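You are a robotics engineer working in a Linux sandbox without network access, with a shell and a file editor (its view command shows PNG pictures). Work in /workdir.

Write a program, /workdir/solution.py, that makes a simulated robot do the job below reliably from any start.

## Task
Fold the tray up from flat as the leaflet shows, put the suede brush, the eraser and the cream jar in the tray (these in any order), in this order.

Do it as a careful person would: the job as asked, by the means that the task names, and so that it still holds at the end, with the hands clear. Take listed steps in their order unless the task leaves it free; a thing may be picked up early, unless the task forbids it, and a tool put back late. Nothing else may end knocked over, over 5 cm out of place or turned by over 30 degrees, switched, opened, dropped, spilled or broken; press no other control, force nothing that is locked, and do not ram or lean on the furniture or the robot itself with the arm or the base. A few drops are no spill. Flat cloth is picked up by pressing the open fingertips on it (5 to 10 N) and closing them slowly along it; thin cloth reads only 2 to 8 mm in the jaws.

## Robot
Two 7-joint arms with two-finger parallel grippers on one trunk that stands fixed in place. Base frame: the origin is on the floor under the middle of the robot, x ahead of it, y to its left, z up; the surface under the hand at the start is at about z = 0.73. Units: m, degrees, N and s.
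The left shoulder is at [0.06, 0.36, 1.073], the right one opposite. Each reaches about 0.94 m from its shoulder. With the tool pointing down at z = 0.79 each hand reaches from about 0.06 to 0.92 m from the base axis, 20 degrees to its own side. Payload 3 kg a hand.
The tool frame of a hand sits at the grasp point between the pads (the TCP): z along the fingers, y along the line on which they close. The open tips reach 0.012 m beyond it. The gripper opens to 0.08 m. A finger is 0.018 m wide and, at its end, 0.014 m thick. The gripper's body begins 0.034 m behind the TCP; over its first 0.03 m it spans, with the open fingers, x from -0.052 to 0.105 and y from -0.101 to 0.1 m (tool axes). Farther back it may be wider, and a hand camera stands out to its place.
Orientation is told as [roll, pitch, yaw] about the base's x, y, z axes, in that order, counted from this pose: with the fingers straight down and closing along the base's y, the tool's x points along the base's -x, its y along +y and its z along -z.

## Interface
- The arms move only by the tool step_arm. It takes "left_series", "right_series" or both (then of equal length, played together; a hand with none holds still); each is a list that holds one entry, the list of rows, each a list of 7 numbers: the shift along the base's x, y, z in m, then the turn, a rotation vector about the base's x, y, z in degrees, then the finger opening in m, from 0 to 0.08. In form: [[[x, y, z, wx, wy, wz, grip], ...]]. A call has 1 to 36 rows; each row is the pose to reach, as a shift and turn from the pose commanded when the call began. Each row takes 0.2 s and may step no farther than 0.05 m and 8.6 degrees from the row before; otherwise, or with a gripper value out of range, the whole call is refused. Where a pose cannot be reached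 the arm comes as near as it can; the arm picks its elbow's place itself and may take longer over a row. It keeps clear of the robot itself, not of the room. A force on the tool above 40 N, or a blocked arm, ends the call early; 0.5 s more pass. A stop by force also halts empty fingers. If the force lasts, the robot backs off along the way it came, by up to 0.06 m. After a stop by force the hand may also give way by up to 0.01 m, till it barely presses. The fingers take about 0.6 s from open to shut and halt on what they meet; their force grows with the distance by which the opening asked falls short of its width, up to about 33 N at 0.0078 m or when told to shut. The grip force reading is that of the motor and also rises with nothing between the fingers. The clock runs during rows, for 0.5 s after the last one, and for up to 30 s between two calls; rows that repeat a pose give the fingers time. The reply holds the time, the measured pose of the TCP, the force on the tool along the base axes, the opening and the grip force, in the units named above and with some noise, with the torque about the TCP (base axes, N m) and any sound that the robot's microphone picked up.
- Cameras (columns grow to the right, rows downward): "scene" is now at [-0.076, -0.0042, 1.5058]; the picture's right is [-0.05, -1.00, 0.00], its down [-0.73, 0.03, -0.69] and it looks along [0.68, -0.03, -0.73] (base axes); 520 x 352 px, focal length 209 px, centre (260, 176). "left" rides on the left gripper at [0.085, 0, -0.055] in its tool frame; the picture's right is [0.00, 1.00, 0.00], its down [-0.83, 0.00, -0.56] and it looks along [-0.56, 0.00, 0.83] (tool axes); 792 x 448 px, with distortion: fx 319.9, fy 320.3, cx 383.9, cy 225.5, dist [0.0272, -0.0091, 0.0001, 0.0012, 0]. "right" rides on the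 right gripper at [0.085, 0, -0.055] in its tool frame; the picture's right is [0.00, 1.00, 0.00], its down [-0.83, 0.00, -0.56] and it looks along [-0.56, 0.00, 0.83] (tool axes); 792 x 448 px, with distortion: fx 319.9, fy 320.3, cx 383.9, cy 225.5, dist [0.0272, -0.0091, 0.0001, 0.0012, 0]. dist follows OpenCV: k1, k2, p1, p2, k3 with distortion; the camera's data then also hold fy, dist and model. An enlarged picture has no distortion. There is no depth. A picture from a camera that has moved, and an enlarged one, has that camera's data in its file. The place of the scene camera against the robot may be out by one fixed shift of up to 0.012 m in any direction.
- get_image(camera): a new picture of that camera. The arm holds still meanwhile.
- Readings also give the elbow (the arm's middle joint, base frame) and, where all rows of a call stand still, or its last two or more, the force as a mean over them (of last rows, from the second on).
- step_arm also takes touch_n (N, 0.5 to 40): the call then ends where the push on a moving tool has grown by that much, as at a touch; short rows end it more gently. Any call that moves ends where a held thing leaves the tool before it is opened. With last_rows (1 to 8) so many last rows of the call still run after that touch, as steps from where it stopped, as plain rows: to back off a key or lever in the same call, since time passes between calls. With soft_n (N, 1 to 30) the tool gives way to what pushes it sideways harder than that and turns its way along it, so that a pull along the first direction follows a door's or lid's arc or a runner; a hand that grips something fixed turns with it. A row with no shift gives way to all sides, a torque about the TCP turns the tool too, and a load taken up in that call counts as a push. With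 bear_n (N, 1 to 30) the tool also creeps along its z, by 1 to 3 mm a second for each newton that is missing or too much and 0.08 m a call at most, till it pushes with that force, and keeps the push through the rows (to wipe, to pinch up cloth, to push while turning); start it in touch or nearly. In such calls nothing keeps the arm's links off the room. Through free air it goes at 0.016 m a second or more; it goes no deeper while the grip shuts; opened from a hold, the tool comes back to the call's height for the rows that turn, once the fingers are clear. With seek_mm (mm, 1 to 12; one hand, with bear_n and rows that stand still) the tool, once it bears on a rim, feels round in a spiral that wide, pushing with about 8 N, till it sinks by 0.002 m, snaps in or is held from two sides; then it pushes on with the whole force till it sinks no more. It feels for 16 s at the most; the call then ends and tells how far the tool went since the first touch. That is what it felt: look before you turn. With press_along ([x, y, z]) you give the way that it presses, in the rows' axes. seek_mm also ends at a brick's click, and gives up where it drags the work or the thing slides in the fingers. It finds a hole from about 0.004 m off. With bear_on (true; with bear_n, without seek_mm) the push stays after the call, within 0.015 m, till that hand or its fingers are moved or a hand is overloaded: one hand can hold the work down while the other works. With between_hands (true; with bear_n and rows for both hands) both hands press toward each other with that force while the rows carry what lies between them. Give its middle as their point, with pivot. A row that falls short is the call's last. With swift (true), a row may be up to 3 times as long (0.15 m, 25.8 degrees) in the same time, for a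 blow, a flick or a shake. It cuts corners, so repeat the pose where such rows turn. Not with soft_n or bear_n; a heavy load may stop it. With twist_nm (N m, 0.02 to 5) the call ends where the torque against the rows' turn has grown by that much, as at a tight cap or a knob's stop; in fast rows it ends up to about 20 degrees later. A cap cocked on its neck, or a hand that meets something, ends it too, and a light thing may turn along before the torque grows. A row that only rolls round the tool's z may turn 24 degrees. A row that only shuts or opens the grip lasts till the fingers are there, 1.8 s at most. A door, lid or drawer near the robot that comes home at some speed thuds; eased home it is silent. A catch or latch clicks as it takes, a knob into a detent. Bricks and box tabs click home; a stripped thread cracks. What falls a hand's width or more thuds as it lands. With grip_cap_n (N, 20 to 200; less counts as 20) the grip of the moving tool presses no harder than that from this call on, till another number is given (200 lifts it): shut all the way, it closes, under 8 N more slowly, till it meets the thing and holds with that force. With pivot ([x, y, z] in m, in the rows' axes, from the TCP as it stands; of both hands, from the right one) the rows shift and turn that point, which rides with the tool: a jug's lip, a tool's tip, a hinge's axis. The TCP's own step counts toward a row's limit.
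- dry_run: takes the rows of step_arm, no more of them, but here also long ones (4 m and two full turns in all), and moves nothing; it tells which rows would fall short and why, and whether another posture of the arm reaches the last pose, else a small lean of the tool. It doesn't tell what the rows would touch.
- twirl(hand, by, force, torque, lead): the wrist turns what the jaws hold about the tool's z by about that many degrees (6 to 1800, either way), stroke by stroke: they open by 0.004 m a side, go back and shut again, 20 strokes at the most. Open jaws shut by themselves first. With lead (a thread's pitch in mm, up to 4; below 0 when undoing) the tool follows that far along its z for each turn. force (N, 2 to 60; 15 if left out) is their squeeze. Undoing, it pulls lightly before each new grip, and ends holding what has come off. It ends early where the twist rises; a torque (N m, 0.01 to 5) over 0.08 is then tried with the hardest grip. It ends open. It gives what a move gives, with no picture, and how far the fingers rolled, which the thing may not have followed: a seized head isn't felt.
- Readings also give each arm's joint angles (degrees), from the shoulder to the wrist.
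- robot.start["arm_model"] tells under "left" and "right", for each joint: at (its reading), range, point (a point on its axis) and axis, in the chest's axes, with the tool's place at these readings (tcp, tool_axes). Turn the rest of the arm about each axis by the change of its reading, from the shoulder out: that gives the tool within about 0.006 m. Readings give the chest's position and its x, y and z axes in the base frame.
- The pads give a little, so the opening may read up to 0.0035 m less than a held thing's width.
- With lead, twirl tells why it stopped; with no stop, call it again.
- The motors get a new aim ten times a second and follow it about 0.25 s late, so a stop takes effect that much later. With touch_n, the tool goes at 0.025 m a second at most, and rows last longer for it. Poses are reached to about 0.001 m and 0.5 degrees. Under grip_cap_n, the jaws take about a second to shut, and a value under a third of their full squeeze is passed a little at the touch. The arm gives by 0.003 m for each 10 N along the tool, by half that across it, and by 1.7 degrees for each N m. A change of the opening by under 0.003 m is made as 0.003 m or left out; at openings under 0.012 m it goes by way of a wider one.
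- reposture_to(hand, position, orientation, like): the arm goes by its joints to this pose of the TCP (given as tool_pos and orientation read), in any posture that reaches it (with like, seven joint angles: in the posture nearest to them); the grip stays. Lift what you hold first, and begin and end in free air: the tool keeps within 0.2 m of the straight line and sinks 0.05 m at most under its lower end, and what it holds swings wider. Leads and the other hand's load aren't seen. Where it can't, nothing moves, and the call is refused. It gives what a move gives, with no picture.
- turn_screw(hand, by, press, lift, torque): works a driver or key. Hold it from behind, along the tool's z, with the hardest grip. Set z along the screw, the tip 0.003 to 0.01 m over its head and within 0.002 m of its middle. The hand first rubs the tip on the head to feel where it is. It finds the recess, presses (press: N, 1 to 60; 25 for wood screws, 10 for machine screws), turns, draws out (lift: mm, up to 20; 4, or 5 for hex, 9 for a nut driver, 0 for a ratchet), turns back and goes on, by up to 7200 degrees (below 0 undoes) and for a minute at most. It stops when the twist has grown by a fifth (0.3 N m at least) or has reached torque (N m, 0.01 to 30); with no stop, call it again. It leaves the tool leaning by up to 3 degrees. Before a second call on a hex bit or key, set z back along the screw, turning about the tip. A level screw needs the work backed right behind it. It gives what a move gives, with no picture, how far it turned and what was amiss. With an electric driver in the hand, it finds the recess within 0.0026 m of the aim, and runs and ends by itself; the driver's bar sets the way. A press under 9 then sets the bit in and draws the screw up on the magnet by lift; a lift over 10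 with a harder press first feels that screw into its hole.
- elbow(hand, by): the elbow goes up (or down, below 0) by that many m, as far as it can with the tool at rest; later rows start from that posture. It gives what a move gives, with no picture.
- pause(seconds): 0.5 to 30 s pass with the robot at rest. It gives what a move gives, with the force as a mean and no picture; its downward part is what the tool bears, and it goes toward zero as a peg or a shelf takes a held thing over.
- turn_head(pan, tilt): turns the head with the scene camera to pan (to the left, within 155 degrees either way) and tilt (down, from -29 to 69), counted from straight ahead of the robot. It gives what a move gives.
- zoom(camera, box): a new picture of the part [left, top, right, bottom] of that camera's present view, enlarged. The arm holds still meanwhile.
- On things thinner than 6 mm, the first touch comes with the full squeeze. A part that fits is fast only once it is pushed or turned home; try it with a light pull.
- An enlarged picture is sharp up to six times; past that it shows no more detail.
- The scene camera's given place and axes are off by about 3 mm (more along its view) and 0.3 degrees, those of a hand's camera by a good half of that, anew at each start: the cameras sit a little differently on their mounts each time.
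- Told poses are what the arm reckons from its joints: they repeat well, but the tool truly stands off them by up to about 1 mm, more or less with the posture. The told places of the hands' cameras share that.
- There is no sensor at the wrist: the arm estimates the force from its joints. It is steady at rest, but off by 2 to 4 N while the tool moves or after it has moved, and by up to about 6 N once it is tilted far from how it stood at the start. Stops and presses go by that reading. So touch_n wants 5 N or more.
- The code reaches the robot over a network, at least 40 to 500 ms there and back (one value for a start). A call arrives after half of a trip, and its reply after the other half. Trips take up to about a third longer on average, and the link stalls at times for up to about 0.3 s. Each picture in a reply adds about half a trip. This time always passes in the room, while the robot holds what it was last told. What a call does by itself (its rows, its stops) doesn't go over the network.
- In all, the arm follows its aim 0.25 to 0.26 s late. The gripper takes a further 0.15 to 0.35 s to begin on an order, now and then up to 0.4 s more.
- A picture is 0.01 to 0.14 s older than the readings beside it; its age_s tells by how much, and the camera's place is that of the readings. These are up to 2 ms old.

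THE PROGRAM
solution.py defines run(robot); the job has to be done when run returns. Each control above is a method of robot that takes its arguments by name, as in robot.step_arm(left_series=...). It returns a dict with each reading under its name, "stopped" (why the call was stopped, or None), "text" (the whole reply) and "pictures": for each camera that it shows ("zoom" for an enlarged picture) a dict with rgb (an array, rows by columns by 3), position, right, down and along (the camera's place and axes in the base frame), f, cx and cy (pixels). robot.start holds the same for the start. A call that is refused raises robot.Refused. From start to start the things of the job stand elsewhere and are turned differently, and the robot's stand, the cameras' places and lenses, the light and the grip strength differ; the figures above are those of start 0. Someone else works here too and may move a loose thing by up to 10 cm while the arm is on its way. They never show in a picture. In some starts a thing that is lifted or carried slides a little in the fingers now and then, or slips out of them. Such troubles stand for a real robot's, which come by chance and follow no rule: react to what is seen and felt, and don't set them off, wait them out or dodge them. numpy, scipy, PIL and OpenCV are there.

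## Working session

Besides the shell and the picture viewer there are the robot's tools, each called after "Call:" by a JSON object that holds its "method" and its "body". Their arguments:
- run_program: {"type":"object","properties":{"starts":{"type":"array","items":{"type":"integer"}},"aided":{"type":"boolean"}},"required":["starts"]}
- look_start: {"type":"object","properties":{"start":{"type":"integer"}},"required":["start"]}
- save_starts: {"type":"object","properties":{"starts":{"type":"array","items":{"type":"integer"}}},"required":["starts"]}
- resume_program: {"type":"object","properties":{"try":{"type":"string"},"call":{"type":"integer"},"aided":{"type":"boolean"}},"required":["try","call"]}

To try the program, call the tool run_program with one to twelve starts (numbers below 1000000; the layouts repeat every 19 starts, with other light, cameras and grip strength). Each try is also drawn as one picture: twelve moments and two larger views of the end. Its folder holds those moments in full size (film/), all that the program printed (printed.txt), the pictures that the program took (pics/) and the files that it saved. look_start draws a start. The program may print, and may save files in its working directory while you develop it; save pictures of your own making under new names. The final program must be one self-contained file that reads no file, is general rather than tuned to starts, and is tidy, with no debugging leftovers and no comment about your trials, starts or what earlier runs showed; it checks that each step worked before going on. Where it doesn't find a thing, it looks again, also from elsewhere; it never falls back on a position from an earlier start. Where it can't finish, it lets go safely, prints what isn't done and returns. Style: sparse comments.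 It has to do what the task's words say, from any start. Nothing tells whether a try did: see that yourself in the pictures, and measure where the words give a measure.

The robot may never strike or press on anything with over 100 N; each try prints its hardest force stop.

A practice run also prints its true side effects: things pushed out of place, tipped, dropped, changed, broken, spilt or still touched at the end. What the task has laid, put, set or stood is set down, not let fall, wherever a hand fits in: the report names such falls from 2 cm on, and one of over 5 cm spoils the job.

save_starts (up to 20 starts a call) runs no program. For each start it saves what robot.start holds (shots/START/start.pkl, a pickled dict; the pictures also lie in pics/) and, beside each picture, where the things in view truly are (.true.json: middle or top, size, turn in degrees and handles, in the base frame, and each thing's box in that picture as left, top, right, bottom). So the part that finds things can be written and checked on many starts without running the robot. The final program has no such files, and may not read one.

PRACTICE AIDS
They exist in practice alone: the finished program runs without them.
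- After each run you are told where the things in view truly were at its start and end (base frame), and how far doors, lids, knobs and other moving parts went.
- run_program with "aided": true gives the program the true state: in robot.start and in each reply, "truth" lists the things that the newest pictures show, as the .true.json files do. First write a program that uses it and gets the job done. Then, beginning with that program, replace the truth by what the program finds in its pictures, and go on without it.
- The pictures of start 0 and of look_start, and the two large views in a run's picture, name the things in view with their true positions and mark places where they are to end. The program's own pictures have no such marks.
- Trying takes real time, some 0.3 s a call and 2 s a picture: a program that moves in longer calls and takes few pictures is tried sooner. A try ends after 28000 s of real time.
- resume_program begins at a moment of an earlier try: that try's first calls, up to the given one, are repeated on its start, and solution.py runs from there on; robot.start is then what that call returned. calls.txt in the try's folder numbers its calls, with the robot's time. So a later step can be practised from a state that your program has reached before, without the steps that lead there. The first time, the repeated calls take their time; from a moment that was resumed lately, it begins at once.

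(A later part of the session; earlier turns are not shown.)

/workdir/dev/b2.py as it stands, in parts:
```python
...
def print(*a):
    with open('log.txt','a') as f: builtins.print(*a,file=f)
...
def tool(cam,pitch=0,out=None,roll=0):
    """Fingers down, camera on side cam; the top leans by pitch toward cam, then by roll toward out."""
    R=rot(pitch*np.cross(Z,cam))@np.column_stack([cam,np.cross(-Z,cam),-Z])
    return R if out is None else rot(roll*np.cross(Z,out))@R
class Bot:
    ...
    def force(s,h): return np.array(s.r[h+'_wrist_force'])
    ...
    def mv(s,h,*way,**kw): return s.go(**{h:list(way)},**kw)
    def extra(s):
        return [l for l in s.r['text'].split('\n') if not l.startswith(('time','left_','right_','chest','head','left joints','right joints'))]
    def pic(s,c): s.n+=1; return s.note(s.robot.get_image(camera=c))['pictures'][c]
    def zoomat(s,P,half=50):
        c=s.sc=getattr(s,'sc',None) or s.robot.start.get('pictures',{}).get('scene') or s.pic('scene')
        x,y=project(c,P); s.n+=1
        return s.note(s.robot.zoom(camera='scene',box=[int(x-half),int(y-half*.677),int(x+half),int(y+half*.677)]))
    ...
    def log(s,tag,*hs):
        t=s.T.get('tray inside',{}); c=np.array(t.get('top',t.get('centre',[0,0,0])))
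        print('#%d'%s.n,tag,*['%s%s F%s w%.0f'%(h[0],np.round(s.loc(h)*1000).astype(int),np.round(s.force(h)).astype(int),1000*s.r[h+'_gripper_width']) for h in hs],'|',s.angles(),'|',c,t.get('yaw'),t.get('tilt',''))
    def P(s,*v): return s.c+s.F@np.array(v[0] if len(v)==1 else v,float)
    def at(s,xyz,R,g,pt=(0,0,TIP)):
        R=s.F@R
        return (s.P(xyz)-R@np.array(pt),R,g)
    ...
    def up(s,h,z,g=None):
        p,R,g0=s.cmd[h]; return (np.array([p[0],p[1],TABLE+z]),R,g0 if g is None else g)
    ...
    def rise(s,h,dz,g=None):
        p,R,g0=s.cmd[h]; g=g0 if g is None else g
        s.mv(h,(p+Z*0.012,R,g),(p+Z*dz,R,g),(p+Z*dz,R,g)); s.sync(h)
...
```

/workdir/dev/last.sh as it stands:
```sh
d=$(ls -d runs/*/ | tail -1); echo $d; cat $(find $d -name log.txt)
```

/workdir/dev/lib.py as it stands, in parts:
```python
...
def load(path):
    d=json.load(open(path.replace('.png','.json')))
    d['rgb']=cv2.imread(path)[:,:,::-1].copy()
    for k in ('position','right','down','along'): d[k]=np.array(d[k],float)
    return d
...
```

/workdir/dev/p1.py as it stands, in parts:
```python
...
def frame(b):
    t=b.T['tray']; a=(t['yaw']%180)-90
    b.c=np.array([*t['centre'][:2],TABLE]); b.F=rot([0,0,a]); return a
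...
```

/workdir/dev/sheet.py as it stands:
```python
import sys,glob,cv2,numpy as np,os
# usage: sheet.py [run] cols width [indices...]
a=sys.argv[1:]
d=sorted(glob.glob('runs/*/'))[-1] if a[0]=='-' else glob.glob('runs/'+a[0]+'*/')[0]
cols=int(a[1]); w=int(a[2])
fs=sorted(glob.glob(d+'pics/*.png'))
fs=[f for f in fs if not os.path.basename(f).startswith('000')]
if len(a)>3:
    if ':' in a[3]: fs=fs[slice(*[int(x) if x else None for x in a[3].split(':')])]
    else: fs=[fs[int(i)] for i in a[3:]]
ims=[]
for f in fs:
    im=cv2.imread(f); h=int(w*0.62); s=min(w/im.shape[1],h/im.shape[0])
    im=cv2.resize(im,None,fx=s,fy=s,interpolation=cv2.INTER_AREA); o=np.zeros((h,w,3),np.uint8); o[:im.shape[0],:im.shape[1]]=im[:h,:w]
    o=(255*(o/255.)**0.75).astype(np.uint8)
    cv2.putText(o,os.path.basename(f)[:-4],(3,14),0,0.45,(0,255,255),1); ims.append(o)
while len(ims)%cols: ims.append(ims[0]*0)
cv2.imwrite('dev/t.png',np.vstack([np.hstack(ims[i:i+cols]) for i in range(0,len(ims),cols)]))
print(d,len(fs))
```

Call:
{"method": "resume_program", "body": {"try": "029_start5", "call": 93, "aided": true}}

```text
start 5: the program ran to its end; ended at 295 s after 31 calls; force stops 0; side effects: care tray front is still touched; picture: runs/031_start5/film.png
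truly, at the start (base frame, m): tray middle [0.503, 0.199, 0.731], turned -93.0 degrees; suede brush middle [0.565, -0.139, 0.755], turned -157.0 degrees; tray inside top [0.507, 0.198, 0.733], turned -93.0 degrees; eraser middle [0.591, -0.215, 0.75], turned -168.0 degrees; cream jar middle [0.619, -0.297, 0.76], turned -161.0 degrees; small black work board middle [0.589, -0.21, 0.735], turned -161.0 degrees; tray left back ear middle [0.61, 0.335, 0.731], turned to 0.0 degrees (shut 90.0, open 0.0); tray back wall middle [0.603, 0.193, 0.731], turned to 0.0 degrees (shut 90.0, open 0.0); tray left outer wall middle [0.511, 0.341, 0.731], turned to 0.0 degrees (shut 90.0, open 0.0); tray left wall top middle [0.513, 0.373, 0.731], turned to 0.0 degrees (shut 90.0, open 0.0); tray left inner wall middle [0.515, 0.405, 0.731], turned to 0.0 degrees (shut 90.0, open 0.0); tray left front ear middle [0.412, 0.346, 0.731], turned to 0.0 degrees (shut 90.0, open 0.0); tray leaflet middle [0.853, 0.121, 0.863], turned -86.0 degrees; tray front wall middle [0.402, 0.204, 0.731], turned to 0.0 degrees (shut 90.0, open 0.0); tray right back ear middle [0.594, 0.051, 0.731], turned to 0.0 degrees (shut 90.0, open 0.0); tray right outer wall middle [0.495, 0.056, 0.731], turned to 0.0 degrees (shut 90.0, open 0.0)
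truly, at the end (base frame, m): tray middle [0.483, 0.281, 0.732], turned -90.0 degrees; suede brush middle [0.565, -0.139, 0.755], turned -157.0 degrees; tray inside top [0.487, 0.281, 0.733], turned -90.0 degrees; eraser middle [0.591, -0.215, 0.75], turned -168.0 degrees; cream jar middle [0.619, -0.297, 0.76], turned -161.0 degrees; tray right front ear middle [0.444, 0.171, 0.759], turned to 90.2 degrees (shut 90.0, open 0.0); tray front wall middle [0.412, 0.281, 0.761], turned to 90.0 degrees (shut 90.0, open 0.0); tray left inner wall middle [0.483, 0.4, 0.789], turned to 59.9 degrees (shut 90.0, open 0.0); tray left wall top middle [0.483, 0.429, 0.781], turned to 57.0 degrees (shut 90.0, open 0.0); tray right outer wall middle [0.483, 0.139, 0.732], turned to 0.7 degrees (shut 90.0, open 0.0); tray right back ear middle [0.523, 0.17, 0.76], turned to 88.0 degrees (shut 90.0, open 0.0); tray left back ear middle [0.523, 0.392, 0.76], turned to 88.7 degrees (shut 90.0, open 0.0); tray left front ear middle [0.444, 0.392, 0.759], turned to 89.2 degrees (shut 90.0, open 0.0); tray left outer wall middle [0.483, 0.413, 0.755], turned to 52.0 degrees (shut 90.0, open 0.0); tray back wall middle [0.556, 0.281, 0.761], turned to 88.4 degrees (shut 90.0, open 0.0); tray right inner wall middle [0.483, 0.075, 0.733], turned to -0.0 degrees (shut 90.0, open 0.0)
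truly, parts that move: tray left back ear turns from 90 (shut) to 0 (open) degrees: 0 at the start, 0 to 90.1 on the way, 88.7 at the end; tray back wall turns from 90 (shut) to 0 (open) degrees: 0 at the start, 0 to 88.4 on the way, 88.4 at the end; tray left outer wall turns from 90 (shut) to 0 (open) degrees: 0 at the start, 0 to 90.5 on the way, 52 at the end; tray left wall top turns from 90 (shut) to 0 (open) degrees: 0 at the start, 0 to 99.9 on the way, 57 at the end; tray left inner wall turns from 90 (shut) to 0 (open) degrees: 0 at the start, 0 to 110 on the way, 59.9 at the end; tray left front ear turns from 90 (shut) to 0 (open) degrees: 0 at the start, 0 to 91 on the way, 89.2 at the end; tray front wall turns from 90 (shut) to 0 (open) degrees: 0 at the start, 0 to 91 on the way, 90 at the end; tray right back ear turns from 90 (shut) to 0 (open) degrees: 0 at the start, 0 to 88.1 on the way, 88 at the end
```

```bash
cd /workdir && sh dev/last.sh | sed 's/rbe=[0-9.]* rfe=[0-9.]* //' | cut -c1-200 | tail -24
```

```text
#10 curl190 l[-1 46 60] F[ 0 -2  3] w20 | bw=88.4 fw=90.0 lbe=89.6 lfe=91.0 liw=10.9 low=89.3 lwt=89.2 row=0.9 | [0.486 0.28  0.745] -90.0 
#13 curled l[ -1 117 139] F[-2 -1 -3] w70 | bw=88.4 fw=90.0 lbe=88.8 lfe=91.0 liw=1.5 low=50.0 lwt=50.8 row=0.9 | [0.486 0.28  0.745] -90.0 
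#14 behind l[ -1 208  87] F[-4 -3 -2] w64 | bw=88.4 fw=90.0 lbe=88.8 lfe=91.0 liw=1.5 low=50.0 lwt=50.8 row=0.9 | [0.486 0.28  0.745] -90.0 
#15 roll150 l[ -1 108  75] F[-1 -2  0] w64 | bw=88.4 fw=90.0 lbe=89.0 lfe=91.0 liw=3.3 low=81.7 lwt=67.3 row=0.9 | [0.486 0.28  0.745] -90.0 
#16 roll190 l[ 0 96 46] F[-1  0  0] w56 | bw=88.4 fw=90.0 lbe=89.0 lfe=91.0 liw=10.5 low=82.4 lwt=93.9 row=0.9 | [0.486 0.28  0.745] -90.0 
#17 roll215 l[-1 94 39] F[-4 -1  4] w42 | bw=88.4 fw=90.1 lbe=90.0 lfe=90.5 liw=20.0 low=90.4 lwt=99.9 row=0.8 | [0.486 0.28  0.745] -90.0 
  (left) stopped in row 8 (left hand): the held thing left the tool; the commanded pose is now the measured one
#19 roll238 l[  0 101  32] F[-3  0  2] w35 | bw=88.4 fw=90.1 lbe=90.0 lfe=90.0 liw=45.7 low=90.4 lwt=99.7 row=0.8 | [0.486 0.28  0.745] -90.0 
#20 close0.029 l[  1 104  27] F[0 3 5] w29 | bw=88.4 fw=90.1 lbe=90.0 lfe=90.0 liw=57.6 low=90.4 lwt=99.6 row=0.8 | [0.486 0.28  0.745] -90.0 
     3.1 []
#21 close0.025 l[  1 105  26] F[-1 -2  2] w27 | bw=88.4 fw=90.0 lbe=89.7 lfe=89.7 liw=60.1 low=90.0 lwt=98.6 row=0.8 | [0.486 0.28  0.745] -90.0 
     8.6 []
#22 close0.021 l[  0 107  27] F[0 1 2] w23 | bw=88.4 fw=90.0 lbe=89.6 lfe=89.6 liw=72.5 low=89.1 lwt=90.4 row=0.8 | [0.486 0.28  0.745] -90.0 
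     11.2 []
#23 close0.017 l[  0 107  27] F[-2 -1 -2] w19 | bw=88.4 fw=90.0 lbe=89.9 lfe=90.1 liw=88.4 low=90.4 lwt=78.4 row=0.8 | [0.486 0.28  0.745] -90.0 
     8.8 []
#24 close0.013 l[  0 108  27] F[-2 -2 -2] w15 | bw=88.4 fw=90.0 lbe=89.6 lfe=89.7 liw=96.6 low=89.9 lwt=74.0 row=0.8 | [0.486 0.28  0.745] -90.0 
     13.3 []
#25 close0.010 l[  0 109  28] F[-3 -2  1] w12 | bw=88.4 fw=89.9 lbe=89.7 lfe=90.0 liw=104.0 low=89.9 lwt=70.2 row=0.8 | [0.486 0.28  0.745] -90.0 
     11.6 []
#26 close0.007 l[  0 110  28] F[-1  2  1] w10 | bw=88.4 fw=89.9 lbe=90.0 lfe=90.0 liw=109.7 low=90.4 lwt=68.6 row=0.8 | [0.486 0.28  0.745] -90.0 
     13.1 []
#28 open l[  0 109  27] F[-1 -1 -1] w20 | bw=88.4 fw=90.0 lbe=89.5 lfe=89.6 liw=92.9 low=88.9 lwt=75.1 row=0.8 | [0.487 0.281 0.733] -90.0 
#30 end done l[  1 109 138] F[-3  0  0] w30 | bw=88.4 fw=90.0 lbe=88.7 lfe=89.2 liw=59.9 low=52.0 lwt=57.0 row=0.7 | [0.487 0.281 0.733] -90.0 
```

```bash
cd /workdir && tail -6 runs/031_start5/calls.txt; cat > dev/x1.py <<'E'
def run(robot):
    b=Bot(robot); b.cmd['right'][2]=0; h='left'; b.cmd[h][2]=0.007; b.pic(h); frame(b); b.log('start',h)
    p,R,g=b.cmd[h]
    for dz in (0.002,0.004,0.006,0.008,0.011,0.014):
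        b.mv(h,(p-Z*dz,R,g),(p-Z*dz,R,g)); b.log('dz%.3f'%dz,h); print('    ',b.r[h+'_grasp_force'],b.extra())
        if b.force(h)[2]>28 or b.r['stopped']: break
    b.pic(h)
    b.mv(h,(None,None,0.03),(None,None,0.03)); b.log('open',h); b.mv(h,b.up(h,0.15)); b.log('end done',h); b.pic(h)
E
cat dev/b2.py dev/p1.py dev/p2.py dev/p3.py dev/x1.py > solution.py
```

```text
119 289.3 s step_arm
120 289.6 s get_image
121 291.1 s step_arm
122 292.5 s step_arm
123 294.6 s step_arm
124 294.8 s get_image
```

Call:
{"method": "resume_program", "body": {"try": "031_start5", "call": 119, "aided": true}}

```text
start 5: the program ran to its end; ended at 302 s after 11 calls; force stops 0; side effects: care tray front is still touched; picture: runs/032_start5/film.png
truly, at the start (base frame, m): tray middle [0.503, 0.199, 0.731], turned -93.0 degrees; suede brush middle [0.565, -0.139, 0.755], turned -157.0 degrees; tray inside top [0.507, 0.198, 0.733], turned -93.0 degrees; eraser middle [0.591, -0.215, 0.75], turned -168.0 degrees; cream jar middle [0.619, -0.297, 0.76], turned -161.0 degrees; small black work board middle [0.589, -0.21, 0.735], turned -161.0 degrees; tray left back ear middle [0.61, 0.335, 0.731], turned to 0.0 degrees (shut 90.0, open 0.0); tray back wall middle [0.603, 0.193, 0.731], turned to 0.0 degrees (shut 90.0, open 0.0); tray left outer wall middle [0.511, 0.341, 0.731], turned to 0.0 degrees (shut 90.0, open 0.0); tray left wall top middle [0.513, 0.373, 0.731], turned to 0.0 degrees (shut 90.0, open 0.0); tray left inner wall middle [0.515, 0.405, 0.731], turned to 0.0 degrees (shut 90.0, open 0.0); tray left front ear middle [0.412, 0.346, 0.731], turned to 0.0 degrees (shut 90.0, open 0.0); tray leaflet middle [0.853, 0.121, 0.863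], turned -86.0 degrees; tray front wall middle [0.402, 0.204, 0.731], turned to 0.0 degrees (shut 90.0, open 0.0); tray right back ear middle [0.594, 0.051, 0.731], turned to 0.0 degrees (shut 90.0, open 0.0); tray right outer wall middle [0.495, 0.056, 0.731], turned to 0.0 degrees (shut 90.0, open 0.0)
truly, at the end (base frame, m): tray middle [0.484, 0.281, 0.732], turned -90.0 degrees; suede brush middle [0.565, -0.139, 0.755], turned -157.0 degrees; tray inside top [0.488, 0.281, 0.733], turned -90.0 degrees; eraser middle [0.591, -0.215, 0.75], turned -168.0 degrees; cream jar middle [0.619, -0.297, 0.76], turned -161.0 degrees; tray right front ear middle [0.444, 0.171, 0.759], turned to 90.2 degrees (shut 90.0, open 0.0); tray front wall middle [0.412, 0.281, 0.761], turned to 90.0 degrees (shut 90.0, open 0.0); tray left wall top middle [0.484, 0.391, 0.79], turned to 80.2 degrees (shut 90.0, open 0.0); tray right outer wall middle [0.483, 0.138, 0.732], turned to 0.8 degrees (shut 90.0, open 0.0); tray left inner wall middle [0.484, 0.387, 0.762], turned to 99.0 degrees (shut 90.0, open 0.0); tray left outer wall middle [0.484, 0.394, 0.761], turned to 89.6 degrees (shut 90.0, open 0.0); tray right back ear middle [0.523, 0.17, 0.76], turned to 88.0 degrees (shut 90.0, open 0.0); tray left back ear middle [0.524, 0.391, 0.76], turned to 89.6 degrees (shut 90.0, open 0.0); tray left front ear middle [0.444, 0.391, 0.759], turned to 89.6 degrees (shut 90.0, open 0.0); tray back wall middle [0.556, 0.281, 0.761], turned to 88.4 degrees (shut 90.0, open 0.0); tray right inner wall middle [0.483, 0.074, 0.733], turned to -0.0 degrees (shut 90.0, open 0.0)
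truly, parts that move: tray left back ear turns from 90 (shut) to 0 (open) degrees: 0 at the start, 0 to 90.1 on the way, 89.6 at the end; tray back wall turns from 90 (shut) to 0 (open) degrees: 0 at the start, 0 to 88.4 on the way, 88.4 at the end; tray left outer wall turns from 90 (shut) to 0 (open) degrees: 0 at the start, 0 to 90.5 on the way, 89.6 at the end; tray left wall top turns from 90 (shut) to 0 (open) degrees: 0 at the start, 0 to 99.9 on the way, 80.2 at the end; tray left inner wall turns from 90 (shut) to 0 (open) degrees: 0 at the start, 0 to 110.1 on the way, 99 at the end; tray left front ear turns from 90 (shut) to 0 (open) degrees: 0 at the start, 0 to 91 on the way, 89.6 at the end; tray front wall turns from 90 (shut) to 0 (open) degrees: 0 at the start, 0 to 91 on the way, 90 at the end; tray right back ear turns from 90 (shut) to 0 (open) degrees: 0 at the start, 0 to 88.1 on the way, 88 at the end
```

```bash
cd /workdir && sh dev/last.sh | sed 's/rbe=[0-9.]* rfe=[0-9.]* //' | cut -c1-200 | tail -24
```

```text
runs/032_start5/
#1 start l[  1 110  28] F[-1  2  1] w10 | bw=88.4 fw=89.9 lbe=90.0 lfe=90.0 liw=110.0 low=90.4 lwt=68.6 row=0.8 | [0.487 0.281 0.733] -90.0 
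#2 dz0.002 l[  1 110  28] F[-2  2  4] w10 | bw=88.4 fw=89.9 lbe=90.0 lfe=90.0 liw=110.1 low=90.4 lwt=68.6 row=0.8 | [0.487 0.281 0.733] -90.0 
     12.6 []
#3 dz0.004 l[  1 110  28] F[-4  2  9] w10 | bw=88.4 fw=89.9 lbe=90.0 lfe=90.0 liw=110.1 low=90.4 lwt=68.6 row=0.8 | [0.487 0.281 0.733] -90.0 
     12.8 []
#4 dz0.006 l[  1 110  27] F[-5  2 14] w10 | bw=88.4 fw=89.8 lbe=90.0 lfe=90.0 liw=110.1 low=90.4 lwt=68.6 row=0.8 | [0.487 0.281 0.733] -90.0 
     12.5 []
  SOUND ['heard: click, click']
#5 dz0.008 l[  2 110  24] F[-4  3 14] w10 | bw=88.4 fw=89.9 lbe=89.8 lfe=89.8 liw=100.5 low=90.2 lwt=79.8 row=0.8 | [0.487 0.281 0.733] -90.0 
     12.1 ['heard: click, click']
#6 dz0.011 l[  2 110  21] F[-4  4 13] w10 | bw=88.4 fw=89.9 lbe=89.8 lfe=89.8 liw=100.3 low=90.2 lwt=80.1 row=0.8 | [0.487 0.281 0.733] -90.0 
     11.7 []
#7 dz0.014 l[  3 110  18] F[-4  3 14] w10 | bw=88.4 fw=89.9 lbe=89.7 lfe=89.7 liw=100.2 low=90.1 lwt=80.2 row=0.8 | [0.487 0.281 0.733] -90.0 
     11.5 []
#9 open l[  3 110  19] F[-2  0  1] w30 | bw=88.4 fw=90.0 lbe=89.6 lfe=89.6 liw=99.0 low=89.6 lwt=80.2 row=0.8 | [0.488 0.281 0.733] -90.0 
#10 end done l[  2 109 138] F[-2 -2  0] w30 | bw=88.4 fw=90.0 lbe=89.6 lfe=89.6 liw=99.0 low=89.6 lwt=80.2 row=0.8 | [0.488 0.281 0.733] -90.0 
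```

```bash
cd /workdir
tail -2 runs/032_start5/calls.txt; cat > dev/x1.py <<'E'
def run(robot):
    b=Bot(robot); b.cmd['right'][2]=0; h='left'; b.pic(h); frame(b); R=tool(-X)
    b.mv(h,b.at((0,0.109,0.024),R,0.03),step=0.02)
    for z in (0.017,0.014,0.011,0.008,0.005):
        b.mv(h,b.at((0,0.109,z),R,0.03),b.at((0,0.109,z),R,0.03),step=0.002); b.log('z%.3f'%z,h)
        if b.force(h)[2]>25 or b.r['stopped']: break
    b.rise(h,0.12); b.log('up',h)
    b.mv(h,b.at((-0.02,0.1,0.11),tool(-X,-25,Y,-15),0.08)); b.pic(h); b.zoomat(b.P(0,0.03,0.03),40)
E
cat dev/b2.py dev/p1.py dev/p2.py dev/p3.py dev/x1.py > solution.py
```

```text
129 301.5 s step_arm
130 301.8 s get_image
```

Call:
{"method": "resume_program", "body": {"try": "032_start5", "call": 129, "aided": true}}

```text
start 5: the program ran to its end; ended at 316 s after 12 calls; force stops 0; side effects: care tray front is still touched; picture: runs/033_start5/film.png
truly, at the start (base frame, m): tray middle [0.503, 0.199, 0.731], turned -93.0 degrees; suede brush middle [0.565, -0.139, 0.755], turned -157.0 degrees; tray inside top [0.507, 0.198, 0.733], turned -93.0 degrees; eraser middle [0.591, -0.215, 0.75], turned -168.0 degrees; cream jar middle [0.619, -0.297, 0.76], turned -161.0 degrees; small black work board middle [0.589, -0.21, 0.735], turned -161.0 degrees; tray left back ear middle [0.61, 0.335, 0.731], turned to 0.0 degrees (shut 90.0, open 0.0); tray back wall middle [0.603, 0.193, 0.731], turned to 0.0 degrees (shut 90.0, open 0.0); tray left outer wall middle [0.511, 0.341, 0.731], turned to 0.0 degrees (shut 90.0, open 0.0); tray left wall top middle [0.513, 0.373, 0.731], turned to 0.0 degrees (shut 90.0, open 0.0); tray left inner wall middle [0.515, 0.405, 0.731],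 turned to 0.0 degrees (shut 90.0, open 0.0); tray left front ear middle [0.412, 0.346, 0.731], turned to 0.0 degrees (shut 90.0, open 0.0); tray leaflet middle [0.853, 0.121, 0.863], turned -86.0 degrees; tray front wall middle [0.402, 0.204, 0.731], turned to 0.0 degrees (shut 90.0, open 0.0); tray right back ear middle [0.594, 0.051, 0.731], turned to 0.0 degrees (shut 90.0, open 0.0); tray right outer wall middle [0.495, 0.056, 0.731], turned to 0.0 degrees (shut 90.0, open 0.0)
truly, at the end (base frame, m): tray middle [0.484, 0.281, 0.732], turned -90.0 degrees; suede brush middle [0.565, -0.139, 0.755], turned -157.0 degrees; tray inside top [0.488, 0.281, 0.733], turned -90.0 degrees; eraser middle [0.591, -0.215, 0.75], turned -168.0 degrees; cream jar middle [0.619, -0.297, 0.76], turned -161.0 degrees; tray right front ear middle [0.444, 0.171, 0.759], turned to 90.2 degrees (shut 90.0, open 0.0); tray front wall middle [0.412, 0.281, 0.761], turned to 90.0 degrees (shut 90.0, open 0.0); tray left wall top middle [0.484, 0.391, 0.789], turned to 90.6 degrees (shut 90.0, open 0.0); tray left inner wall middle [0.484, 0.387, 0.761], turned to 88.7 degrees (shut 90.0, open 0.0); tray left outer wall middle [0.484, 0.394, 0.761], turned to 89.5 degrees (shut 90.0, open 0.0); tray left front ear middle [0.445, 0.391, 0.759], turned to 89.6 degrees (shut 90.0, open 0.0); tray left back ear middle [0.524, 0.391, 0.76], turned to 89.6 degrees (shut 90.0, open 0.0); tray right outer wall middle [0.483, 0.138, 0.732], turned to 0.8 degrees (shut 90.0, open 0.0); tray right back ear middle [0.523, 0.17, 0.76], turned to 88.0 degrees (shut 90.0, open 0.0); tray back wall middle [0.556, 0.281, 0.761], turned to 88.4 degrees (shut 90.0, open 0.0); tray right inner wall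 middle [0.483, 0.074, 0.733], turned to -0.0 degrees (shut 90.0, open 0.0)
truly, parts that move: tray left back ear turns from 90 (shut) to 0 (open) degrees: 0 at the start, 0 to 90 on the way, 89.6 at the end; tray back wall turns from 90 (shut) to 0 (open) degrees: 0 at the start, 0 to 88.4 on the way, 88.4 at the end; tray left outer wall turns from 90 (shut) to 0 (open) degrees: 0 at the start, 0 to 90.4 on the way, 89.5 at the end; tray left wall top turns from 90 (shut) to 0 (open) degrees: 0 at the start, 0 to 90.6 on the way, 90.6 at the end; tray left inner wall turns from 90 (shut) to 0 (open) degrees: 0 at the start, 0 to 110.1 on the way, 88.7 at the end; tray left front ear turns from 90 (shut) to 0 (open) degrees: 0 at the start, 0 to 90 on the way, 89.6 at the end; tray front wall turns from 90 (shut) to 0 (open) degrees: 0 at the start, 0 to 90.1 on the way, 90 at the end; tray right back ear turns from 90 (shut) to 0 (open) degrees: 0 at the start, 0 to 88 on the way, 88 at the end
```

```bash
cd /workdir && sh dev/last.sh | sed 's/rbe=[0-9.]* rfe=[0-9.]* //' | cut -c1-200 | tail -24; python3 dev/sheet.py - 2 660 -3 -1
```

```text
runs/033_start5/
#3 z0.017 l[  1 109  17] F[-2  0  1] w30 | bw=88.4 fw=90.1 lbe=89.6 lfe=89.6 liw=99.0 low=89.6 lwt=80.2 row=0.8 | [0.487 0.281 0.733] -90.0 
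#4 z0.014 l[  1 108  16] F[-4  0  9] w30 | bw=88.4 fw=90.0 lbe=89.6 lfe=89.6 liw=98.8 low=89.6 lwt=80.4 row=0.8 | [0.487 0.281 0.733] -90.0 
#5 z0.011 l[  1 108  16] F[-6  1 14] w30 | bw=88.4 fw=90.0 lbe=89.6 lfe=89.6 liw=95.9 low=89.6 lwt=83.3 row=0.8 | [0.488 0.281 0.733] -90.0 
#6 z0.008 l[  1 108  15] F[-9  0 24] w30 | bw=88.4 fw=89.9 lbe=89.6 lfe=89.6 liw=88.9 low=89.7 lwt=90.4 row=0.8 | [0.488 0.281 0.733] -90.0 
#7 z0.005 l[  1 108  15] F[-10   0  29] w30 | bw=88.4 fw=89.8 lbe=89.6 lfe=89.6 liw=88.9 low=89.8 lwt=90.6 row=0.8 | [0.488 0.281 0.733] -90.0 
#8 up l[  0 109 125] F[-1  0 -1] w30 | bw=88.4 fw=90.0 lbe=89.6 lfe=89.6 liw=88.7 low=89.5 lwt=90.6 row=0.8 | [0.488 0.281 0.733] -90.0 
runs/033_start5/ 2
```

View /workdir/dev/t.png

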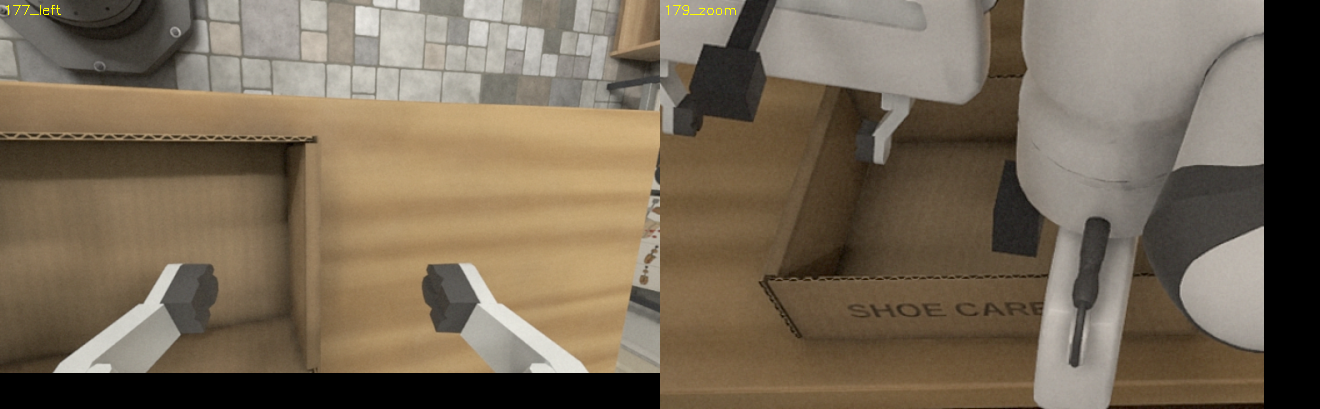

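```bash
cd /workdir
python3 - <<'E'
import cv2,numpy as np
ims=[]
for n in (0,3,7,13,16,17):
    ims.append(np.hstack([cv2.resize(cv2.imread(f'shots/{n}/pics/000_{c}.png'),None,fx=.42,fy=.42,interpolation=cv2.INTER_AREA) for c in('left','right')]))
cv2.imwrite('dev/t.png',np.vstack([np.hstack(ims[i:i+2]) for i in range(0,6,2)]))
import pickle
s=pickle.load(open('shots/5/start.pkl','rb'))
print(s.keys()); m=s['arm_model']['left']; print(m)
E
```

```text
dict_keys(['stopped', 'text', 'time', 'left_tool_pos', 'left_orientation', 'left_wrist_force', 'left_wrist_torque', 'left_gripper_width', 'left_grasp_force', 'left_joint angles', 'left_elbow', 'right_tool_pos', 'right_orientation', 'right_wrist_force', 'right_wrist_torque', 'right_gripper_width', 'right_grasp_force', 'right_joint angles', 'right_elbow', 'chest position', 'chest axes', 'head pan, tilt', 'pictures', 'arm_model'])
{'at': [6.2, 1.84, 2.54, 121.77, -0.04, 56.31, 8.76], 'range': [[-164.0, 164.0], [-99.0, 99.0], [-164.0, 164.0], [6.0, 174.0], [-164.0, 164.0], [-33.0, 179.0], [-209.0, 119.0]], 'point': [[0.06, 0.36, 0.0], [0.06, 0.36, 0.0], [0.0701, 0.3589, 0.3158], [0.1516, 0.3464, 0.3132], [0.5128, 0.2906, 0.1693], [0.5128, 0.2906, 0.1693], [0.5999, 0.2771, 0.0624]], 'axis': [[0.0, 0.0, -1.0], [0.1081, 0.9941, 0.0], [-0.0319, 0.0035, -0.9995], [0.1519, 0.9884, -0.0014], [-0.823, 0.1273, 0.5536], [0.1523, 0.9883, -0.0008], [-0.0012, 0.001, 1.0]], 'slides': [False, False, False, False, False, False, False], 'tcp': [0.6, 0.277, -0.0376], 'tool_axes': [[-1.0, 0.0001, -0.0012], [0.0001, 1.0, -0.001], [0.0012, -0.001, -1.0]]}
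```

View /workdir/dev/t.png

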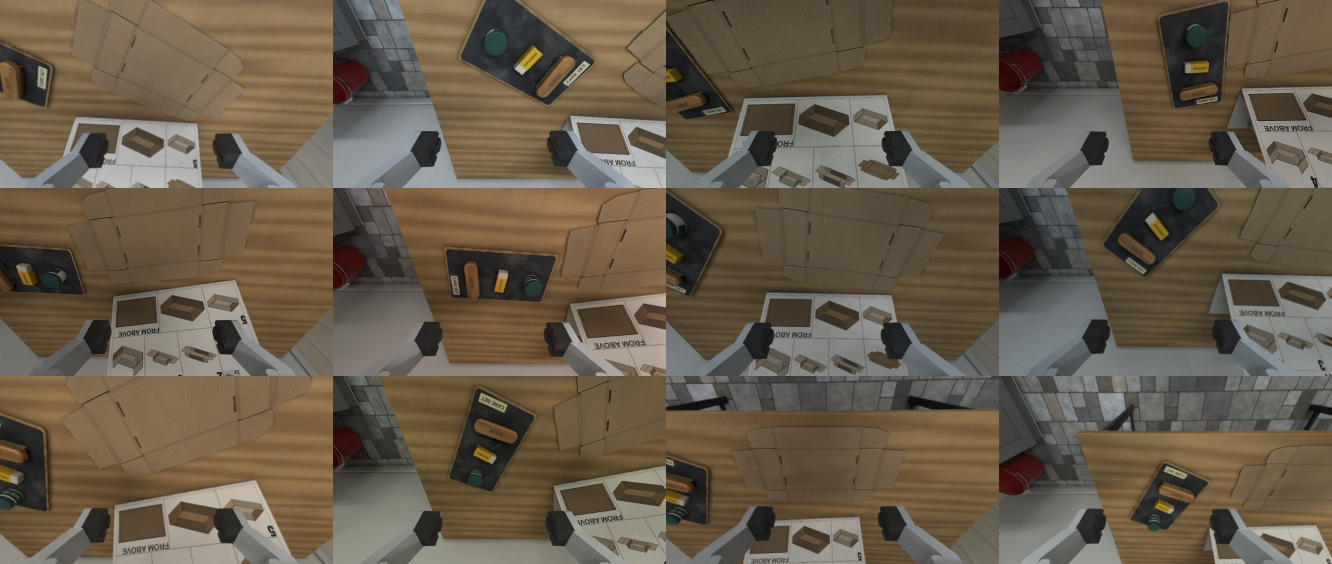

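```bash
mkdir -p /workdir/src && cd /workdir && cat > src/a_geom.py <<'E'
"""Folds a flat card tray and puts the suede brush, the eraser and the cream jar in it."""
from collections import namedtuple

import cv2
import numpy as np
from scipy.optimize import minimize
from scipy.spatial.transform import Rotation

X, Y, Z = np.eye(3)
DOWN = np.diag([-1.0, 1.0, -1.0])
TABLE = 0.73
HANDS = {1: 'left', -1: 'right'}
SHOULDER = {'left': np.array([0.06, 0.36]), 'right': np.array([0.06, -0.36])}

# Gripper, along the tool's z from the TCP: the finger's end and the ledge at the pad's top.
TIP, LEDGE = 0.012, -0.006
FINGER, PAD, OPEN = 0.0145, 0.018, 0.08

# Tray frame: X across the tray and away from the robot, Y along it to the left, Z up from the table.
CARD = 0.003
HALF_W, HALF_L = 0.0715, 0.113
WALL, END, STRIP = 0.058, 0.0585, 0.007
EAR_Y, SLOT_Y, BLANK_L = 0.110, 0.1065, 0.237

Pose = namedtuple('Pose', 'p R grip')


class Trouble(Exception):
    """A step did not go as it should."""


def sind(a):
    return np.sin(np.radians(a))


def cosd(a):
    return np.cos(np.radians(a))


def rot(v):
    return Rotation.from_rotvec(np.asarray(v, float), degrees=True).as_matrix()


def rotvec(R):
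    return Rotation.from_matrix(R).as_rotvec(degrees=True)


def wrap(a):
    return (a + 90) % 180 - 90


def steps(a, b, by):
    return np.linspace(a, b, max(1, int(np.ceil(abs(b - a) / by))) + 1)


def tool(cam, pitch=0.0, out=Z, roll=0.0):
    """Fingers down with the camera on side cam; the top leans by pitch toward cam and by roll toward out."""
    upright = np.column_stack([cam, np.cross(-Z, cam), -Z])
    return rot(roll * np.cross(Z, out)) @ rot(pitch * np.cross(Z, cam)) @ upright


def finger(R, out):
    """Sign, along the tool's y, of the finger on side out."""
    return np.sign(out @ R[:, 1])


class Frame:
    """A place and a turn on the table."""

    def __init__(self, x, y, yaw=0.0, z=TABLE):
        self.origin = np.array([x, y, z])
        self.yaw = yaw
        c, s = cosd(yaw), sind(yaw)
        self.R = np.array([[c, -s, 0], [s, c, 0], [0, 0, 1]])

    def point(self, p):
        return self.origin + np.asarray(p, float) @ self.R.T

    def local(self, p):
        return (p - self.origin) @ self.R

    def pose(self, p, R, grip, at=(0, 0, TIP)):
        """The pose that brings the tool's point at to p."""
        R = self.R @ R
        return Pose(self.point(p) - R @ np.asarray(at, float), R, grip)

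    def moved(self, dx=0.0, dy=0.0, turn=0.0):
        return Frame(self.origin[0] + dx, self.origin[1] + dy, self.yaw + turn, self.origin[2])

    def take(self, pose, to):
        """Where pose goes when this frame goes to another."""
        return Pose(to.point(self.local(pose.p)), to.R @ self.R.T @ pose.R, pose.grip)


E
cat > src/b_see.py <<'E'
def project(cam, points):
    q = np.asarray(points, float) - cam['position']
    depth = q @ cam['along']
    x, y = (q @ cam[axis] / np.maximum(depth, 1e-3) for axis in ('right', 'down'))
    r2 = np.minimum(x * x + y * y, 3.0)
    if cam.get('dist') is not None:
        k1, k2, p1, p2, k3 = cam['dist']
        s = 1 + r2 * (k1 + r2 * (k2 + r2 * k3))
        x, y = x * s + 2 * p1 * x * y + p2 * (r2 + 2 * x * x), y * s + p1 * (r2 + 2 * y * y) + 2 * p2 * x * y
    pixels = np.stack([cam['f'] * x + cam['cx'], cam.get('fy', cam['f']) * y + cam['cy']], -1)
    return np.where((depth > 0.02)[..., None], np.clip(pixels, -99, 9999), -99)


def sample(cam, image, points):
    """The image's values at points in the room, zero outside the picture."""
    pixels = np.atleast_3d(project(cam, points)[None] if np.ndim(points) == 2 else project(cam, points))
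    values = cv2.remap(image, pixels.astype(np.float32), None, cv2.INTER_LINEAR)
    return values[0] if np.ndim(points) == 2 else values


def grid(xs, ys, z):
    return np.stack(np.broadcast_arrays(xs[:, None], ys[None], z), -1)


def warmth(rgb):
    """High for wood and card, low for grey, black and white."""
    return (rgb[..., 0] - rgb[..., 2]) / (rgb.sum(-1) + 12)


def dark_lines(cam):
    """How much darker than its brown surroundings each thin line is: slots, slits and fluted edges."""
    rgb = cv2.GaussianBlur(cam['rgb'].astype(np.float32), (0, 0), 0.7)
    size = int(cam['f'] * 0.005 / max(cam['position'][2] - TABLE, 0.1)) * 2 + 3
    around = cv2.morphologyEx(rgb, cv2.MORPH_CLOSE, cv2.getStructuringElement(cv2.MORPH_ELLIPSE, (size, size)))
    depth = np.log((around.mean(-1) + 4) / (rgb.mean(-1) + 4))
    return np.clip((depth - 0.05) / 0.35, 0, 1) * (warmth(around) > 0.08)


def line(a, b):
    return np.linspace(a, b, max(2, int(np.linalg.norm(np.subtract(b, a)) / 0.002) + 1))


def wall_point(sx, angle, r, y=0.0):
    return np.array([sx * (HALF_W + r * cosd(angle)), y, CARD / 2 + r * sind(angle)])


def rim(sx, angle):
    return line(wall_point(sx, angle, WALL, -0.108), wall_point(sx, angle, WALL, 0.108))


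def landmarks(walls, closed):
    """Lists of lines on the tray that look dark, and of lines that look plain."""
    dark, plain = [], []
    for sx in (1, -1):
        for sy in (1, -1):
            if sy not in closed:
                for dy in (-0.001, 0.001):
                    dark.append(line((sx * 0.0235, sy * SLOT_Y + dy, CARD), (sx * 0.0515, sy * SLOT_Y + dy, CARD)))
                for x in (0.0115, 0.054):
                    plain.append(line((sx * x, sy * SLOT_Y, CARD), (sx * (x + 0.01), sy * SLOT_Y, CARD)))
                plain.append(line((sx * 0.0235, sy * 0.098, CARD), (sx * 0.0515, sy * 0.098, CARD)))
            if walls[sx] < 10:
                dark.append(line((sx * 0.0737, sy * 0.11, CARD), (sx * 0.0737, sy * 0.169, CARD)))
                plain.append(line((sx * 0.08, sy * 0.13, CARD), (sx * 0.08, sy * 0.16, CARD)))
            if sy in closed:
                plain.append(line(wall_point(sx, 90, WALL, sy * 0.116), wall_point(sx, 90, WALL, sy * 0.14)))
    return np.vstack(dark or [np.zeros((0, 3))]), np.vstack(plain)


def search(cam, lines, marks, weights, near, radius, turn):
    """The frame within radius and turn of near at which the marks match best."""
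    cell, half = 0.002, 105
    n = int(radius / cell)
    offsets = np.arange(-n - half, n + half + 1) * cell
    layers = []
    for z in np.unique(marks[:, 2]):
        flat = sample(cam, lines, grid(near.origin[0] + offsets, near.origin[1] + offsets, near.origin[2] + z))
        layers.append((marks[:, 2] == z, cv2.GaussianBlur(flat, (0, 0), 0.8)))
    best = (-np.inf, near)
    for yaw in steps(-turn, turn, 1.5):
        cells = np.rint(marks @ near.moved(turn=yaw).R.T / cell).astype(int) + half
        score = 0
        for rows, flat in layers:
            kernel = np.zeros((2 * half + 1,) * 2, np.float32)
            np.add.at(kernel, (cells[rows, 0], cells[rows, 1]), weights[rows])
            score = score + cv2.matchTemplate(flat, kernel, cv2.TM_CCORR)
        i, j = np.unravel_index(np.argmax(score), score.shape)
        if score[i, j] > best[0]:
            best = (score[i, j], near.moved((i - n) * cell, (j - n) * cell, yaw))
    return best[1]


def find_tray(cam, near, walls, closed, radius, turn):
    """The tray's frame and the length, in m, of landmarks that bear it out."""
    lines = dark_lines(cam)
    dark, plain = landmarks(walls, closed)
    rims = np.vstack([np.zeros((0, 3))] + [rim(sx, walls[sx]) for sx in walls if walls[sx] > 60])

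    def weighted(rim_weight):
        return np.vstack([dark, plain, rims]), np.repeat([1, -0.6, rim_weight], [len(dark), len(plain), len(rims)])

    rough = search(cam, lines, *weighted(0.35), near, radius, turn)
    marks, weights = weighted(1.0 if len(closed) == 2 else 0.03)
    smooth = cv2.GaussianBlur(lines, (0, 0), 1.2)

    def shifted(v):
        return rough.moved(v[0] / 1000, v[1] / 1000, v[2] / 2)

    fit = minimize(lambda v: -weights @ sample(cam, smooth, shifted(v).point(marks)), np.zeros(3),
                   method='Nelder-Mead', options={'initial_simplex': np.vstack([np.eye(3) * 2, -np.ones(3)])})
    frame = shifted(fit.x)
    frame = frame.moved(turn=wrap(frame.yaw) - frame.yaw)
    return frame, -fit.fun * 0.002


E
cat > dev/v1.py <<'E'
import sys,json,time,pickle
exec(open('src/a_geom.py').read()+open('src/b_see.py').read())
for n in range(19):
    s=pickle.load(open(f'shots/{n}/start.pkl','rb')); c=s['pictures']['left']
    T={t['name']:t for t in json.load(open(f'shots/{n}/pics/000_left.true.json'))['things']}
    t0=time.time(); f,q=find_tray(c,Frame(0.58,0.17),{1:0,-1:0},(),0.25,60); t=T['tray']
    print(n,np.round((f.origin[:2]-t['centre'][:2])*1000,1),'%.1f'%wrap(f.yaw-t['yaw']-90),'q %.3f'%q,'%.1fs'%(time.time()-t0),t['centre'][:2],np.round(c['position'],2))
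E
python3 dev/v1.py
```

```text
0 [-3.   1.2] 0.3 q 0.240 0.2s [0.679, 0.26] [0.52 0.25 1.07]
1 [-1.4 -1.6] 0.1 q 0.218 0.1s [0.545, 0.108] [0.48 0.17 1.09]
2 [-1.3 -2.7] -0.5 q 0.266 0.1s [0.627, 0.017] [0.55 0.16 1.11]
3 [-3.3 -0.4] 0.0 q 0.252 0.1s [0.501, 0.121] [0.45 0.22 1.06]
4 [0.6 1.1] 0.3 q 0.163 0.1s [0.501, 0.215] [0.52 0.18 1.07]
5 [-0.6 -2.5] -0.3 q 0.166 0.1s [0.503, 0.199] [0.51 0.28 1.09]
6 [-2.   0.8] -0.5 q 0.284 0.1s [0.562, 0.184] [0.42 0.15 1.1 ]
7 [ 0.7 -0.4] -0.3 q 0.309 0.1s [0.608, 0.271] [0.49 0.27 1.11]
8 [ 267.3 -187.5] -44.3 q 0.111 0.1s [0.545, 0.174] [0.56 0.25 1.08]
9 [1.6 1.9] 0.3 q 0.308 0.1s [0.641, 0.23] [0.53 0.24 1.12]
10 [-1.3  1. ] -0.2 q 0.222 0.1s [0.587, 0.214] [0.52 0.16 1.12]
11 [ 1.4 -2.5] 0.2 q 0.275 0.1s [0.686, 0.22] [0.45 0.26 1.06]
12 [-1.  -1.1] -0.3 q 0.278 0.1s [0.606, 0.148] [0.54 0.24 1.09]
13 [-2.8  1.3] 0.7 q 0.244 0.1s [0.579, 0.316] [0.45 0.26 1.09]
14 [-2.5 -1.2] -0.5 q 0.284 0.1s [0.653, 0.08] [0.48 0.1  1.02]
15 [-1.4 -1.3] -0.0 q 0.254 0.1s [0.606, 0.078] [0.43 0.12 1.05]
16 [-1.7 -0.3] -0.3 q 0.242 0.1s [0.478, 0.228] [0.43 0.2  1.03]
17 [-2.9 -1.3] 0.2 q 0.261 0.1s [0.691, 0.164] [0.46 0.19 1.06]
18 [-0.7 -1. ] 0.0 q 0.245 0.1s [0.627, 0.31] [0.35 0.3  1.04]
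```

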